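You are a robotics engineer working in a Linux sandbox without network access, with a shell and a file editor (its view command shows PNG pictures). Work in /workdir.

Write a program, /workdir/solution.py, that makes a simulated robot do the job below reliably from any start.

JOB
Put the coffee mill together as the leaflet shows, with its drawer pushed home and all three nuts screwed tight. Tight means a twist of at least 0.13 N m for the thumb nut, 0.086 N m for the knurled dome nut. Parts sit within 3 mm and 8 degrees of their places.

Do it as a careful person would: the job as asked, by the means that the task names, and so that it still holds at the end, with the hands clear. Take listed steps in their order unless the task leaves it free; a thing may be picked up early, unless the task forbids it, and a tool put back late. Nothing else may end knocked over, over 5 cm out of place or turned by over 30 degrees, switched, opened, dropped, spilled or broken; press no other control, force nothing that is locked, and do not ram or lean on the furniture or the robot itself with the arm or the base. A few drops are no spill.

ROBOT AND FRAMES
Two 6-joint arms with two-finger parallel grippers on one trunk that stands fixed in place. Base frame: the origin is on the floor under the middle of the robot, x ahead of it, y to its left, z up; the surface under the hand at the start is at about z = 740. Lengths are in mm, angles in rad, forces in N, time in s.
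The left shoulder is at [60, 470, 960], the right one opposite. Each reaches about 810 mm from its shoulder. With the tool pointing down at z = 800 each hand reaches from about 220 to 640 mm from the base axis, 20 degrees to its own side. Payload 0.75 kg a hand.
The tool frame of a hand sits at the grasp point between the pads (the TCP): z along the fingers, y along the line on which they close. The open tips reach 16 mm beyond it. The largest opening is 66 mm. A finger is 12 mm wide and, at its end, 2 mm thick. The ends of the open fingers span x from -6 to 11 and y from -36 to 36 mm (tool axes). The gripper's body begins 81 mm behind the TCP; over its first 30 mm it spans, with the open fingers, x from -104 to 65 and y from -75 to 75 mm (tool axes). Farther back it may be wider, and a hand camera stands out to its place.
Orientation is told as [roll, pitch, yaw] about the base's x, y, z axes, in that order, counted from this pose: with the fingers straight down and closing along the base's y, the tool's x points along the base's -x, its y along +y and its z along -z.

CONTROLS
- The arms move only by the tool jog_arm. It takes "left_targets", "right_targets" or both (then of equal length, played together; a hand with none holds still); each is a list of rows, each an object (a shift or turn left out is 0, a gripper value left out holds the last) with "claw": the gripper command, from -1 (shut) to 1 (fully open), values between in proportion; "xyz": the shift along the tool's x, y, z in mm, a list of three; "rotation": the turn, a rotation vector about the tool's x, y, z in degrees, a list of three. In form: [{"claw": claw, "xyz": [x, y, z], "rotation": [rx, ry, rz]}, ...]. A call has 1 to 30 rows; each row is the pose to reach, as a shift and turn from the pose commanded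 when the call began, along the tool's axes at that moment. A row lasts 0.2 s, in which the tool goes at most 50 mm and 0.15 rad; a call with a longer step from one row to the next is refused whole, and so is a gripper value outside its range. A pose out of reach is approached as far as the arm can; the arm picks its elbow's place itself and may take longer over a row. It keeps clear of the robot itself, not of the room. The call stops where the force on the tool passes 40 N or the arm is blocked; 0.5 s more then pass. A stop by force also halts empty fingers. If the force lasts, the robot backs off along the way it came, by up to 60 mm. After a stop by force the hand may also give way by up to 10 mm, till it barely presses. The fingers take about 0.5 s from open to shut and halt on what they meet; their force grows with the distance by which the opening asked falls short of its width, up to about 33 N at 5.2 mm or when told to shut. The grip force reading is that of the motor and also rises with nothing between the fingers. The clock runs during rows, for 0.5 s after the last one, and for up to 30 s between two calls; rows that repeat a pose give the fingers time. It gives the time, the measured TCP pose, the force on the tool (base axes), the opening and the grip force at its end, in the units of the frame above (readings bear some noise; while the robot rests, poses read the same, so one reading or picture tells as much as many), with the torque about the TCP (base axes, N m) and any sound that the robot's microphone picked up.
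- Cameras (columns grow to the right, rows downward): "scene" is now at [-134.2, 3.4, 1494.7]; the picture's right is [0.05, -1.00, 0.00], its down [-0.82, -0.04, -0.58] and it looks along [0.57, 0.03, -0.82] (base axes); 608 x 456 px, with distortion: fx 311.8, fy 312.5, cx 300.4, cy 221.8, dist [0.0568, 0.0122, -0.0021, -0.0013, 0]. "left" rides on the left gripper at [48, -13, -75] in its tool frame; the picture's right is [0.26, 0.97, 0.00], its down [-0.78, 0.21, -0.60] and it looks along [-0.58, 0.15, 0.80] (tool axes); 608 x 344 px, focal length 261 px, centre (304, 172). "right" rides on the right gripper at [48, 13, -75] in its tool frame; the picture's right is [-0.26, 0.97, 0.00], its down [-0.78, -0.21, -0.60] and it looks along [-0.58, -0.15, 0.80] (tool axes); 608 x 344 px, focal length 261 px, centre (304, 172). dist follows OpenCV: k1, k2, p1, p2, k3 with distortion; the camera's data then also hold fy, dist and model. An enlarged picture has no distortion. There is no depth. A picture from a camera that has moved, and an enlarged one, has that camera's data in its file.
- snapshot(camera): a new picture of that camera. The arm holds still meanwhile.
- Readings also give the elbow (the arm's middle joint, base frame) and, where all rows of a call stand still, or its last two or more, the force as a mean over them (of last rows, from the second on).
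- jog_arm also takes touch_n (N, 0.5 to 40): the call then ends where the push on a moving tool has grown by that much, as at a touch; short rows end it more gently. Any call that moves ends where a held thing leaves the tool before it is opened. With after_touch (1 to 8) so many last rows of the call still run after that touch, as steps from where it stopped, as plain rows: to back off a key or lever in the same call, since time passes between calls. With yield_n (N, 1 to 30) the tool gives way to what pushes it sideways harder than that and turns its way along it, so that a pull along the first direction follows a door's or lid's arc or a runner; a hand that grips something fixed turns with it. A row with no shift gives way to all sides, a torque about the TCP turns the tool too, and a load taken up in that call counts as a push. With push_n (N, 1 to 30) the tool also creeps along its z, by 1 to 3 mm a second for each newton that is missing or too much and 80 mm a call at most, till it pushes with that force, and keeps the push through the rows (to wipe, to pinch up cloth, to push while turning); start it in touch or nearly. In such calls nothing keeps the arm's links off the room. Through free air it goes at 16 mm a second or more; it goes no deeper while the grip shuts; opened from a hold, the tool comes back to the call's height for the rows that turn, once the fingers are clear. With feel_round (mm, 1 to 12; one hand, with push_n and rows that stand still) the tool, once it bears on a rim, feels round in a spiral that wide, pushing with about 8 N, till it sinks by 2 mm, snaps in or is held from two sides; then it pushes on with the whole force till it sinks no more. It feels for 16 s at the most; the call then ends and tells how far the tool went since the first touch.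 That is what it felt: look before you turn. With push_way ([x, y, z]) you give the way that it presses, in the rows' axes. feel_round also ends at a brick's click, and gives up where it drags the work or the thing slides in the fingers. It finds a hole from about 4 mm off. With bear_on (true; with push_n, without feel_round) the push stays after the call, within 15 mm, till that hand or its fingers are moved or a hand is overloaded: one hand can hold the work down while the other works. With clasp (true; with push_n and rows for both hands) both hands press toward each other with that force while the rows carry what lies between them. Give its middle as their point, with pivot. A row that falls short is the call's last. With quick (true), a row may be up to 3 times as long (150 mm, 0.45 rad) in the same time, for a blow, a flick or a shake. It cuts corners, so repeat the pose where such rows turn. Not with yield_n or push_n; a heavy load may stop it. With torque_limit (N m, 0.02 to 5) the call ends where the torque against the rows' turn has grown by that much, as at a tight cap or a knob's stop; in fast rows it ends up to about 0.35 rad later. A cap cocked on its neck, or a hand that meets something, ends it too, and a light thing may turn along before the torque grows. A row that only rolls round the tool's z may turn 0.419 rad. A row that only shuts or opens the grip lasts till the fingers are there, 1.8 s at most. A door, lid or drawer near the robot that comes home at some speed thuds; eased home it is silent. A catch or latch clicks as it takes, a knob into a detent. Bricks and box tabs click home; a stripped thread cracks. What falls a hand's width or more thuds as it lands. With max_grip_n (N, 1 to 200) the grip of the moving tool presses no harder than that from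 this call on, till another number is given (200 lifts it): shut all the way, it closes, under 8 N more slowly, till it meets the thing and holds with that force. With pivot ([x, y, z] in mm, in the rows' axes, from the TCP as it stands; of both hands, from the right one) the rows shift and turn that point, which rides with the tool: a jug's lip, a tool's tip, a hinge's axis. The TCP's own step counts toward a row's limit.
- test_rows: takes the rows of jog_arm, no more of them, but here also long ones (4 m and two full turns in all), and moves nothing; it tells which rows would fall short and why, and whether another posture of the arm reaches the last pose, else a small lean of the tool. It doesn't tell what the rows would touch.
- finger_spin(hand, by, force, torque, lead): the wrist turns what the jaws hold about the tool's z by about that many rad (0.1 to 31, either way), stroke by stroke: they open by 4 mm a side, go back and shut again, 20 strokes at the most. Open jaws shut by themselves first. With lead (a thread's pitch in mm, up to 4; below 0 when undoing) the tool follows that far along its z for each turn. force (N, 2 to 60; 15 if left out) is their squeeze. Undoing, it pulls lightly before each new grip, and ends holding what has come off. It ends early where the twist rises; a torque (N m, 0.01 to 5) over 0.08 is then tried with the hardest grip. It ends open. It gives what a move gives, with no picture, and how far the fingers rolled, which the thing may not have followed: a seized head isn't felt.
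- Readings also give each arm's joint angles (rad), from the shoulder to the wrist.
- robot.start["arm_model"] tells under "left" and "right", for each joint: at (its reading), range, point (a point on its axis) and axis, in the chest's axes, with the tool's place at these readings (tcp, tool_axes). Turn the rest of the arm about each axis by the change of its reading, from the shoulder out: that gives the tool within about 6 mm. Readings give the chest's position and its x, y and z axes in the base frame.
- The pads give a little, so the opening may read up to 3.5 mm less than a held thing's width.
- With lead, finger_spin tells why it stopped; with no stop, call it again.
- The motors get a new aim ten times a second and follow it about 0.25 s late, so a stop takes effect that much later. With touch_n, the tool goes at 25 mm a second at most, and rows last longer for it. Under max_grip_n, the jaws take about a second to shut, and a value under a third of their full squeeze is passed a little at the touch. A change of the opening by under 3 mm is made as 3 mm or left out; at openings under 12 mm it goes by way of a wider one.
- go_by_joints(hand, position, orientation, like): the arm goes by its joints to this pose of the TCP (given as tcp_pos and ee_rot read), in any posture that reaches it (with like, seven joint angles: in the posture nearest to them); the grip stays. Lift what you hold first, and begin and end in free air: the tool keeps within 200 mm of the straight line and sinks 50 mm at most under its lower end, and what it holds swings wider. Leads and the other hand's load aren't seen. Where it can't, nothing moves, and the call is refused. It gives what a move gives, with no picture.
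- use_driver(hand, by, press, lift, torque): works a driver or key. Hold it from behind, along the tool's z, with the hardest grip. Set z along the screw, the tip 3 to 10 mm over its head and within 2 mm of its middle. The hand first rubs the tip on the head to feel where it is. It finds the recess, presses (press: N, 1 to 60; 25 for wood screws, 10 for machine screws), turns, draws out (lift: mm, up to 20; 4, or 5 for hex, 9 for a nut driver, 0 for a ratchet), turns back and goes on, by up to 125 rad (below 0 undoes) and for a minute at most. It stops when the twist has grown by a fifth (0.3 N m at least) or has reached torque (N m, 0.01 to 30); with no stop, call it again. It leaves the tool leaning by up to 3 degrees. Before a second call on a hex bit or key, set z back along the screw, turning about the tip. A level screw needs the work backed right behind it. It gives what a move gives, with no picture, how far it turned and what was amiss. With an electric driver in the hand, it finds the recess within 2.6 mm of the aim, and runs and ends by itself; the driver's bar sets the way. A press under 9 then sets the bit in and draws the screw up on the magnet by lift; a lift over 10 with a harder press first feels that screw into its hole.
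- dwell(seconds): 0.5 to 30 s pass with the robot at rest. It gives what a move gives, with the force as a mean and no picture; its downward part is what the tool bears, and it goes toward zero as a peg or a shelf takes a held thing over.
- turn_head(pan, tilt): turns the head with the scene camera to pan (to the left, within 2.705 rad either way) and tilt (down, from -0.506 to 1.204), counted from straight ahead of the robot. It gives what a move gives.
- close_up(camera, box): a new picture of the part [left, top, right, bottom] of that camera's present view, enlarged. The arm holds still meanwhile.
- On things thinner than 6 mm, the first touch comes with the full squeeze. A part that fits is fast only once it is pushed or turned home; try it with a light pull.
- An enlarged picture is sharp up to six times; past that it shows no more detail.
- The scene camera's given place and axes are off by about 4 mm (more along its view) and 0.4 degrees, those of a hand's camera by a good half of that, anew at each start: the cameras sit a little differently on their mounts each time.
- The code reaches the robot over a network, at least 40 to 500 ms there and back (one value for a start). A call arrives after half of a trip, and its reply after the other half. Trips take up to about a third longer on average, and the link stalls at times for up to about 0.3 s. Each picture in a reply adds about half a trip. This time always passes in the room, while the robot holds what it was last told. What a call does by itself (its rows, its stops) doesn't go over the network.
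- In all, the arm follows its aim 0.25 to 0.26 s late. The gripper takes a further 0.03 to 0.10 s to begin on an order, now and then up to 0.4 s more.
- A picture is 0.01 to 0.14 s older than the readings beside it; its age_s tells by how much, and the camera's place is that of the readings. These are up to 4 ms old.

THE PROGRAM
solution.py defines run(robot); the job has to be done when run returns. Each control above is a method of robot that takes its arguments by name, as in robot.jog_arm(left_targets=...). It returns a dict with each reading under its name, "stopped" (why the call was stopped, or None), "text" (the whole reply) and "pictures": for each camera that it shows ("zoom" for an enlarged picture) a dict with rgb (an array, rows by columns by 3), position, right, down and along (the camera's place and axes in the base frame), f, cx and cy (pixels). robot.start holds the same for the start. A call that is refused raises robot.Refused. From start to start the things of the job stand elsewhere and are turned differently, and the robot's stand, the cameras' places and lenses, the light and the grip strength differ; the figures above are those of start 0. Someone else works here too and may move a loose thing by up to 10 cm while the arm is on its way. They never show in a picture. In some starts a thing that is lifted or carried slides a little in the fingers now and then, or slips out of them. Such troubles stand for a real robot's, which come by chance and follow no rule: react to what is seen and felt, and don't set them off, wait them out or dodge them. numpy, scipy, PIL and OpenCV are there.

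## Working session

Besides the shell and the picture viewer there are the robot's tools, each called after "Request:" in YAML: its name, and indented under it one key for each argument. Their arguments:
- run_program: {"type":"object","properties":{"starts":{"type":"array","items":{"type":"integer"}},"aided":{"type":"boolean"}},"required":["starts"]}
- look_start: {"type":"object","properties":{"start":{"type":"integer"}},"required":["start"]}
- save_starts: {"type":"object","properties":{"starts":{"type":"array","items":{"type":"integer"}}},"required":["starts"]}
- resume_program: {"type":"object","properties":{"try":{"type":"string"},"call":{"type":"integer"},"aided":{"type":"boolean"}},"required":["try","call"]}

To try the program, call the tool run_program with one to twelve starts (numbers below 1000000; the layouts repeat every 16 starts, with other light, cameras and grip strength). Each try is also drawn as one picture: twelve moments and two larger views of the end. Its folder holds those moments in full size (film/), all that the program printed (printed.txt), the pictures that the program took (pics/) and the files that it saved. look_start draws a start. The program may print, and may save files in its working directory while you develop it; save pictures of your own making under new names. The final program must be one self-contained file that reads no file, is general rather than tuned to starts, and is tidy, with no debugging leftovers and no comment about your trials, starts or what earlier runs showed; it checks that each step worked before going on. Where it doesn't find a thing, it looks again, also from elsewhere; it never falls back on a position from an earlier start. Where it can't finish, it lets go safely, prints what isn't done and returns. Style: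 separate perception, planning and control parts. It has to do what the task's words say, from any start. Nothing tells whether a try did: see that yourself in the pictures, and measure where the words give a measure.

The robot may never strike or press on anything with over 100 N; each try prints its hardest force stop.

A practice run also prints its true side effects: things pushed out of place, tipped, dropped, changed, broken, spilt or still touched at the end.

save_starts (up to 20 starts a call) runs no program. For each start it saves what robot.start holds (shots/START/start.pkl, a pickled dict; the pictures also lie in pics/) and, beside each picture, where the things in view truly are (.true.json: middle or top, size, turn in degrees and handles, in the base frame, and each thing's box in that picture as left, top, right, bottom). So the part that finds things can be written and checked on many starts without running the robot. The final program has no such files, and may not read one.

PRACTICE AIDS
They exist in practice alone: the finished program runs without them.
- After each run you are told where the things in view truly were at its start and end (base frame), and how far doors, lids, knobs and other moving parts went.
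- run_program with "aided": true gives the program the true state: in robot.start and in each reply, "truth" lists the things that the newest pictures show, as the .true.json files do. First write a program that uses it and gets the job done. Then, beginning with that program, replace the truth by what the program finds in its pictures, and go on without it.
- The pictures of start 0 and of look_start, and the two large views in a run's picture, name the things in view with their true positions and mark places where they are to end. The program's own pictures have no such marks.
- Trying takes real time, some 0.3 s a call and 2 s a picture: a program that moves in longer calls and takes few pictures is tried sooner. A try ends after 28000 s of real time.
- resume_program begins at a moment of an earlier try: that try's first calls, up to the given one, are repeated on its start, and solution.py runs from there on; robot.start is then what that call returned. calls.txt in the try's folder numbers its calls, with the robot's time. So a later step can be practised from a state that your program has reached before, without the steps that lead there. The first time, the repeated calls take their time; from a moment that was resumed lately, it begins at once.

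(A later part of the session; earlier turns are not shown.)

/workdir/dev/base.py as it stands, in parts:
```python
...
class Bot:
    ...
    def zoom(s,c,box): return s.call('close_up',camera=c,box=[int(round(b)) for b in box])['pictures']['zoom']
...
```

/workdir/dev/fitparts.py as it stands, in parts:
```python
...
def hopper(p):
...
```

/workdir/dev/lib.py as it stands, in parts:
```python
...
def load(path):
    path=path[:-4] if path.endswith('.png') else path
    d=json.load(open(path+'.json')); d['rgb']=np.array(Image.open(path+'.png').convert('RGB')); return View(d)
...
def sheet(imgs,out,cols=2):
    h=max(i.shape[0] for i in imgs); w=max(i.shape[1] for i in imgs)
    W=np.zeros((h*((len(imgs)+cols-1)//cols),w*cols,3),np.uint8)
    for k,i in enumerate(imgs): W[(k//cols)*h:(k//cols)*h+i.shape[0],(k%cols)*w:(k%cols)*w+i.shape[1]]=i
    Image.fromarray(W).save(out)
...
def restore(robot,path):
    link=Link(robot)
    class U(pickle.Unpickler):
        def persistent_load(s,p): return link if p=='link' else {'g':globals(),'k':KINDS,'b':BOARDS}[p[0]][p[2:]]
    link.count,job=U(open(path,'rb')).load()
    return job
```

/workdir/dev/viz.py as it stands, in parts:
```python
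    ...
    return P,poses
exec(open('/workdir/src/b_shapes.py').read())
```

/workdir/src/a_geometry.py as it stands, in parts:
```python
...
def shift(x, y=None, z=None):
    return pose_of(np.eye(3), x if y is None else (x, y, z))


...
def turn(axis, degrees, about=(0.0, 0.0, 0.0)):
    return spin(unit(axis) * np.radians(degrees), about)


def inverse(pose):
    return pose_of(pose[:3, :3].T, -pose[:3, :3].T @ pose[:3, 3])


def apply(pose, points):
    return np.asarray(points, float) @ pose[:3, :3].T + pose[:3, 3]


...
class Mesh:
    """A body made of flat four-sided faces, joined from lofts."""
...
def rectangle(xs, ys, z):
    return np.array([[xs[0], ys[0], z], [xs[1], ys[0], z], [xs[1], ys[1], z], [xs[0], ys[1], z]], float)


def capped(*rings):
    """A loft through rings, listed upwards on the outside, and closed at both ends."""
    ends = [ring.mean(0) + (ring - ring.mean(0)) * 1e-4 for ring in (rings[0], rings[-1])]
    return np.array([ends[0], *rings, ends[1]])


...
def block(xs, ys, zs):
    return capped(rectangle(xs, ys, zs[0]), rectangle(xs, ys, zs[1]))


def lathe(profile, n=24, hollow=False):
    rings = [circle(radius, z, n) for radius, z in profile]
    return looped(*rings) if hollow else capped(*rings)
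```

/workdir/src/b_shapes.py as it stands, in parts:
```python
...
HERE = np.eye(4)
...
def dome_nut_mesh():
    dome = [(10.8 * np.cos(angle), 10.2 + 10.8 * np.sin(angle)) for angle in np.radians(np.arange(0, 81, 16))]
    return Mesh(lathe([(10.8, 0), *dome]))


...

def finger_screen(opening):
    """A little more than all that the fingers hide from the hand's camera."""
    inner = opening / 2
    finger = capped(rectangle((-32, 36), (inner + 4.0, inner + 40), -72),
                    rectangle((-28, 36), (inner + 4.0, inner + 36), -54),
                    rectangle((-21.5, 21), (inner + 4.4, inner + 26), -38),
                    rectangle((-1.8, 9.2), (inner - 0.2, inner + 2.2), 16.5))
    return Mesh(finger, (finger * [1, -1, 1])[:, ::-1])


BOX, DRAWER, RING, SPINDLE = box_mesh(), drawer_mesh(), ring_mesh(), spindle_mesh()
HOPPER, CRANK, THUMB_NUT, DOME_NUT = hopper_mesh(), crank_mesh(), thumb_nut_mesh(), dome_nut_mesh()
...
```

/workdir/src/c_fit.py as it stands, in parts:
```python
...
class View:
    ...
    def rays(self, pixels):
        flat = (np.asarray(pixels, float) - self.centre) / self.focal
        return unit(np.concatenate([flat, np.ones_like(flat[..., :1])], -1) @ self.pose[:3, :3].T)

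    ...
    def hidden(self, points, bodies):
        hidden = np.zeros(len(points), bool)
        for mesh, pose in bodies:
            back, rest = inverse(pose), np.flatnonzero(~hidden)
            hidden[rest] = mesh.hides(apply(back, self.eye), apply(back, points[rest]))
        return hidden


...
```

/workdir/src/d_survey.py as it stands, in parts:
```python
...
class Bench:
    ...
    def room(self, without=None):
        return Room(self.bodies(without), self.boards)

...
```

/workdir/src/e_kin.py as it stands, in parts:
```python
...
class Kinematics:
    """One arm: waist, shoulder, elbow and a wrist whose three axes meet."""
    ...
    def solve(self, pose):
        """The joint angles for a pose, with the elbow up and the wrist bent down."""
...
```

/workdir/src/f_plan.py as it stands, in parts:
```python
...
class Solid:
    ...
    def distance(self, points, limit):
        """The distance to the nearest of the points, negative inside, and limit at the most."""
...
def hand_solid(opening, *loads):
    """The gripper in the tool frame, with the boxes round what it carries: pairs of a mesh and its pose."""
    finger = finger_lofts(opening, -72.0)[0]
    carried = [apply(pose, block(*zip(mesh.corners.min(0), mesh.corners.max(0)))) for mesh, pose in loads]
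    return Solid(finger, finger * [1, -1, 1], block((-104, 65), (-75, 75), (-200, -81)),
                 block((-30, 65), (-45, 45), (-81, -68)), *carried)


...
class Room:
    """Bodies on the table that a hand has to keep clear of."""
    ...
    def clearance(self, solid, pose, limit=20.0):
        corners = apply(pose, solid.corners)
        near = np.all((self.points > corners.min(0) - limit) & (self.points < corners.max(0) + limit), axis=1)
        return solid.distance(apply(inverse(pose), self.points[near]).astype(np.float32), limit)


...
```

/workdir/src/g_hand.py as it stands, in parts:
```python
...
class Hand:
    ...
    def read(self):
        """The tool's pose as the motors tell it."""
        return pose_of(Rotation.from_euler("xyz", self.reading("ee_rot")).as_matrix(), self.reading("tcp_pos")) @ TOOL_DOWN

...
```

View /workdir/pics/a.png

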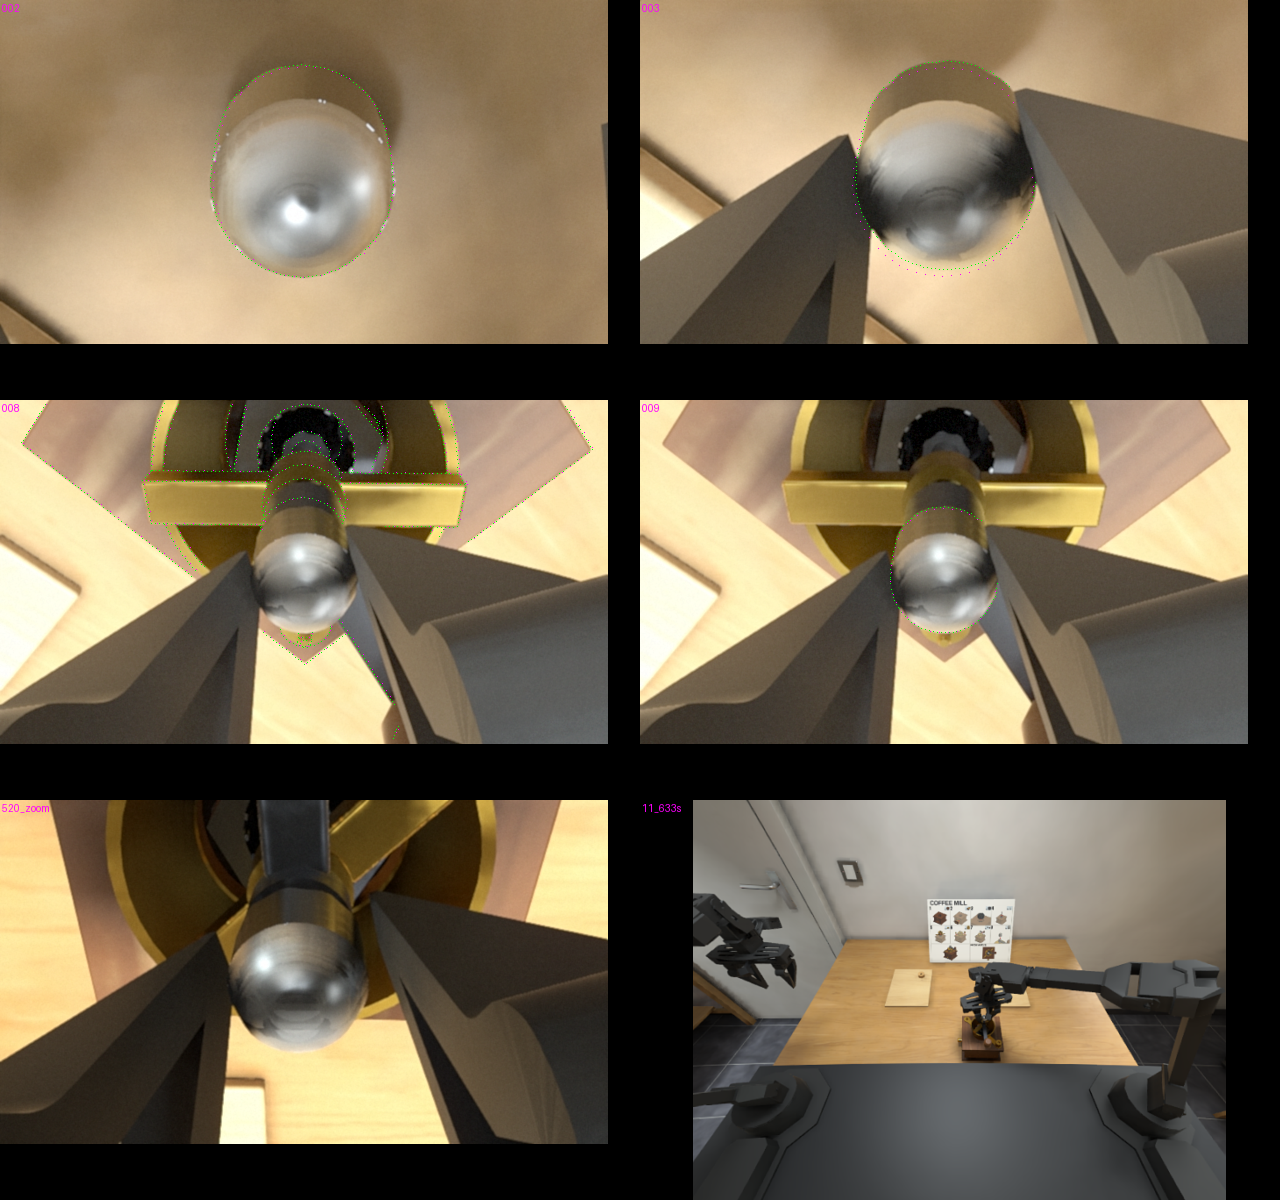

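```bash
cd /workdir && python3 - <<'E'
import pickle,numpy as np
for n in range(16):
    st=pickle.load(open('/workdir/shots/%d/start.pkl'%n,'rb'))
    if n==0:
        for k in ('left','right'): print(k,st['arm_model'][k])
    print(st['chest position'],end=' ')
E
```

```text
left {'at': [1.0451, 0.19513, 0.0, 1.26955, 0.00017, 1.6989, 1.04074], 'range': [[-3.05433, 3.05433], [-1.81514, 1.22173], [0.0, 0.0], [0.03491, 3.10669], [-3.05433, 3.05433], [-1.8326, 2.19911], [-3.05433, 3.05433]], 'point': [[60.0, 470.0, -48.0], [60.0, 470.0, 0.0], [60.0, 470.0, 0.0], [118.5, 369.2, 282.8], [218.3, 197.1, 304.0], [268.2, 111.1, 314.5], [267.0, 113.1, 209.8]], 'axis': [[0.0, 0.0, -1.0], [0.865, 0.5018, 0.0], [0.0, 0.0, 0.0], [0.865, 0.5018, 0.0], [-0.499, 0.8601, -0.106], [0.865, 0.5018, -0.0002], [0.0111, -0.0189, 0.9998]], 'slides': [False, False, False, False, False, False, False], 'tcp': [266.1, 114.9, 114.9], 'tool_axes': [[-0.9999, 0.0036, 0.0104], [0.0038, 0.9998, 0.0188], [-0.0103, 0.0189, -0.9998]]}
right {'at': [0.90007, 0.25813, 0.0, 1.28299, 0.00105, 1.62228, 0.89466], 'range': [[-3.05433, 3.05433], [-1.81514, 1.22173], [0.0, 0.0], [0.03491, 3.10669], [-3.05433, 3.05433], [-1.8326, 2.19911], [-3.05433, 3.05433]], 'point': [[60.0, -470.0, -48.1], [60.0, -470.0, 0.0], [60.0, -470.0, 0.0], [143.4, -364.9, 274.9], [267.6, -208.3, 280.8], [329.8, -130.0, 283.7], [328.2, -131.7, 179.0]], 'axis': [[0.0, 0.0, 1.0], [-0.7834, 0.6215, 0.0], [0.0, 0.0, 0.0], [-0.7834, 0.6215, 0.0], [0.6212, 0.7831, 0.0296], [-0.7834, 0.6215, 0.001], [-0.0145, -0.0166, -0.9998]], 'slides': [False, False, False, False, False, False, False], 'tcp': [326.9, -133.3, 84.0], 'tool_axes': [[-0.9999, -0.0047, 0.0137], [-0.0049, 0.9999, -0.0165], [-0.0137, -0.0166, -0.9998]]}
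[-0.0, -0.0, 959.9] [-0.2, 0.1, 960.0] [-0.1, -0.2, 960.0] [-0.1, -0.1, 960.0] [-0.1, -0.1, 960.0] [-0.0, 0.0, 959.9] [0.0, -0.2, 960.0] [0.1, 0.1, 960.1] [-0.1, 0.0, 960.1] [-0.1, -0.0, 960.2] [-0.2, -0.1, 959.9] [0.1, 0.0, 960.2] [-0.2, -0.1, 960.0] [0.0, -0.1, 960.1] [-0.1, -0.1, 960.0] [0.2, -0.1, 959.8] 
```

```bash
cd /workdir && cat > dev/blk.py <<'E'
exec(open('/workdir/dev/lib.py').read())
st=pickle.load(open('shots/1/start.pkl','rb'))
arms={k:Kinematics(st['arm_model'][k],np.array(st['chest position'])) for k in('left','right')}
c=np.array([303,-80,901.0]); room=Room([])
R=hand_solid(30)
for th in (30,45,60,75,90,105,120):
  for lean in (70,80,90):
    out=[]
    for be in (-20,0,20):
        T=shift(c)@turn(Z,th)@shift(71,0,0)@turn(Z,be)@turn(Y,lean)@TOOL_DOWN
        q=arms['left'].solve(T); pts=apply(T,Mesh(block((-104,65),(-75,75),(-200,-81))).skin)
        g=min(R.distance(apply(inverse(shift(c+Z*18)@turn(Z,a)@TOOL_DOWN),pts),99) for a in np.arange(59-45,59+46,15)+0)
        out.append('%s g%2.0f p%2.0f'%(q,g,room.clearance(hand_solid(0),T,60)))
    print(th,lean,' | '.join(out))
print(T)
E
python3 dev/blk.py
```

```text
30 70 [0.78 1.36 0.2  1.16 2.15 1.34] g 6 p60 | [0.73 1.36 0.2  1.21 1.87 1.47] g 7 p60 | [0.72 0.99 0.94 1.25 1.43 1.24] g 6 p60
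30 80 [0.77 1.41 0.2  1.33 2.18 1.4 ] g18 p60 | [0.72 1.41 0.2  1.37 1.89 1.47] g19 p60 | [0.7  1.05 0.94 1.41 1.5  1.16] g18 p60
30 90 [0.76 1.46 0.2  1.51 2.2  1.46] g34 p60 | [0.71 1.47 0.2  1.54 1.9  1.47] g34 p60 | [0.7  1.12 0.91 1.57 1.57 1.1 ] g34 p60
45 70 [0.74 1.36 0.2  1.2  1.95 1.44] g 6 p60 | [0.71 0.98 0.96 1.22 1.51 1.2 ] g 7 p60 | [0.72 0.76 1.41 1.42 1.15 1.06] g 6 p60
45 80 [0.72 1.41 0.2  1.36 1.97 1.45] g18 p60 | [0.7  1.05 0.95 1.37 1.58 1.14] g19 p60 | [0.71 0.82 1.42 1.6  1.25 0.92] g18 p60
45 90 [0.72 1.47 0.2  1.53 1.98 1.47] g34 p60 | [0.69 1.12 0.92 1.53 1.66 1.1 ] g34 p60 | [0.7  0.89 1.41 1.75 1.37 0.82] g34 p60
60 70 [0.72 0.97 0.98 1.19 1.58 1.16] g 6 p60 | [0.72 0.75 1.42 1.38 1.22 1.04] g 7 p60 | [0.77 0.59 1.74 1.72 0.9  0.87] g 6 p60
60 80 [0.7  1.04 0.96 1.34 1.65 1.12] g18 p60 | [0.7  0.81 1.43 1.54 1.32 0.92] g19 p60 | [0.76 0.66 1.76 1.91 1.06 0.69] g18 p60
60 90 [0.7  1.12 0.93 1.49 1.73 1.09] g34 p60 | [0.69 0.89 1.42 1.69 1.44 0.83] g34 p60 | [0.75 0.75 1.75 2.05 1.24 0.57] g34 p60
75 70 [0.73 0.74 1.43 1.34 1.28 1.02] g 6 p60 | [0.77 0.59 1.75 1.66 0.97 0.87] g 7 p60 | [0.88 0.48 1.97 2.18 0.71 0.6 ] g 6 p43
75 80 [0.71 0.81 1.43 1.49 1.39 0.91] g18 p60 | [0.75 0.66 1.77 1.83 1.12 0.7 ] g19 p60 | [0.86 0.55 2.   2.35 0.94 0.42] g18 p42
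75 90 [0.7  0.89 1.42 1.63 1.5  0.83] g34 p60 | [0.74 0.74 1.76 1.97 1.29 0.58] g34 p60 | [0.86 0.65 1.99 2.45 1.17 0.31] g34 p44
90 70 [0.78 0.58 1.75 1.6  1.03 0.87] g 6 p60 | [0.88 0.47 1.98 2.08 0.76 0.63] g 7 p46 | [1.04 0.41 2.1  2.83 0.61 0.19] g 6 p 5
90 80 [0.76 0.66 1.77 1.77 1.17 0.72] g18 p60 | [0.86 0.55 2.01 2.26 0.98 0.45] g19 p46 | [1.03 0.49 2.13 2.9  0.89 0.12] g18 p-9
90 90 [0.75 0.74 1.76 1.9  1.33 0.6 ] g34 p60 | [0.85 0.64 2.   2.36 1.2  0.34] g34 p46 | [1.03 0.6  2.13 2.93 1.16 0.08] g34 p-14
105 70 [0.88 0.47 1.98 2.   0.81 0.67] g 6 p35 | [1.04 0.4  2.11 2.7  0.63 0.27] g 7 p-1 | [ 1.23  0.4   2.11 -2.71  0.63 -0.27] g 6 p-3
105 80 [0.87 0.55 2.   2.17 1.01 0.49] g18 p34 | [1.03 0.49 2.14 2.79 0.91 0.17] g19 p-11 | [ 1.23  0.49  2.15 -2.8   0.91 -0.17] g18 p-19
105 90 [0.86 0.64 2.   2.28 1.23 0.37] g34 p33 | [1.03 0.59 2.14 2.84 1.18 0.12] g34 p-17 | [ 1.24  0.59  2.14 -2.84  1.18 -0.12] g34 p-38
120 70 [1.05 0.41 2.1  2.58 0.65 0.34] g 6 p-3 | [ 1.23  0.4   2.12 -2.83  0.62 -0.19] g 7 p-3 | [ 1.4   0.46  2.01 -2.09  0.77 -0.62] g 6 p-3
120 80 [1.04 0.49 2.13 2.69 0.92 0.22] g18 p-14 | [ 1.24  0.48  2.16 -2.9   0.9  -0.12] g19 p-19 | [ 1.41  0.53  2.03 -2.26  0.99 -0.44] g18 p-19
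120 90 [1.04 0.59 2.13 2.75 1.18 0.16] g34 p-20 | [ 1.24  0.59  2.15 -2.93  1.18 -0.08] g34 p-38 | [ 1.42  0.63  2.03 -2.36  1.22 -0.33] g34 p-38
[[  0.    -0.64   0.77 267.5 ]
 [ -0.    -0.77  -0.64 -18.51]
 [  1.     0.    -0.   901.  ]
 [  0.     0.     0.     1.  ]]
```

```bash
cd /workdir && python3 - <<'E'
p='/workdir/src/b_shapes.py'; s=open(p).read()
a=s.index('def finger_screen'); b=s.index('BOX, DRAWER, RING')
s=s[:a]+'''def finger_screen(opening):
    """A little more than all that the fingers hide from the hand's camera."""
    inner = opening / 2
    blade = capped(rectangle((-34, 26), (inner + 7.6, inner + 34), -72), rectangle((-21.5, 20), (inner + 4.7, inner + 26), -38),
                   rectangle((-1.8, 9.2), (inner - 0.2, inner + 2.2), 16.5))
    knuckle = capped(rectangle((-32, 36), (inner + 9, inner + 40), -72), rectangle((-28, 36), (inner + 9, inner + 36), -54),
                     rectangle((-21.5, 20), (inner + 9, inner + 26), -38))
    return Mesh(*(side for loft in (blade, knuckle) for side in (loft, (loft * [1, -1, 1])[:, ::-1])))


'''+s[b:]
s=s.replace("dome = [(10.8 * np.cos(angle), 10.2 + 10.8 * np.sin(angle)) for angle in np.radians(np.arange(0, 81, 16))]\n    return Mesh(lathe([(10.8, 0), *dome]))",
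"dome = [(10.7 * np.cos(angle), 10.2 + 10.8 * np.sin(angle)) for angle in np.radians(np.arange(0, 81, 16))]\n    return Mesh(lathe([(10.8, 0), (10.8, 10.2), *dome]))")
open(p,'w').write(s)
E
cat > dev/t.py <<'E'
exec(open('/workdir/dev/lib.py').read())
class R: start=pickle.load(open('shots/1/start.pkl','rb'))
job=restore(R,'runs/017_start1/hopper.pkl'); ims=[]
for f,name,w in (('runs/017_start1/pics/146_zoom','left',9),('runs/017_start1/pics/149_zoom','left',9),('runs/017_start1/pics/139_zoom','left',9),(sorted(glob.glob('runs/023_start1/pics/*zoom.png'))[3],'right',19.8)):
    v=load(f); v.pose=job.hands[name].mount
    im=(255*(v.rgb/255.)**.7).astype(np.uint8)
    px=np.stack(np.meshgrid(np.arange(0,608,4),np.arange(0,344,4)),-1).reshape(-1,2)
    h=v.hidden(v.eye+v.rays(px)*300,[(finger_screen(w),HERE)])
    im[px[h,1],px[h,0]]=(0,255,0); ims.append(im)
sheet(ims,'pics/a.png')
E
python3 dev/t.py
```

```text
(no output)
```

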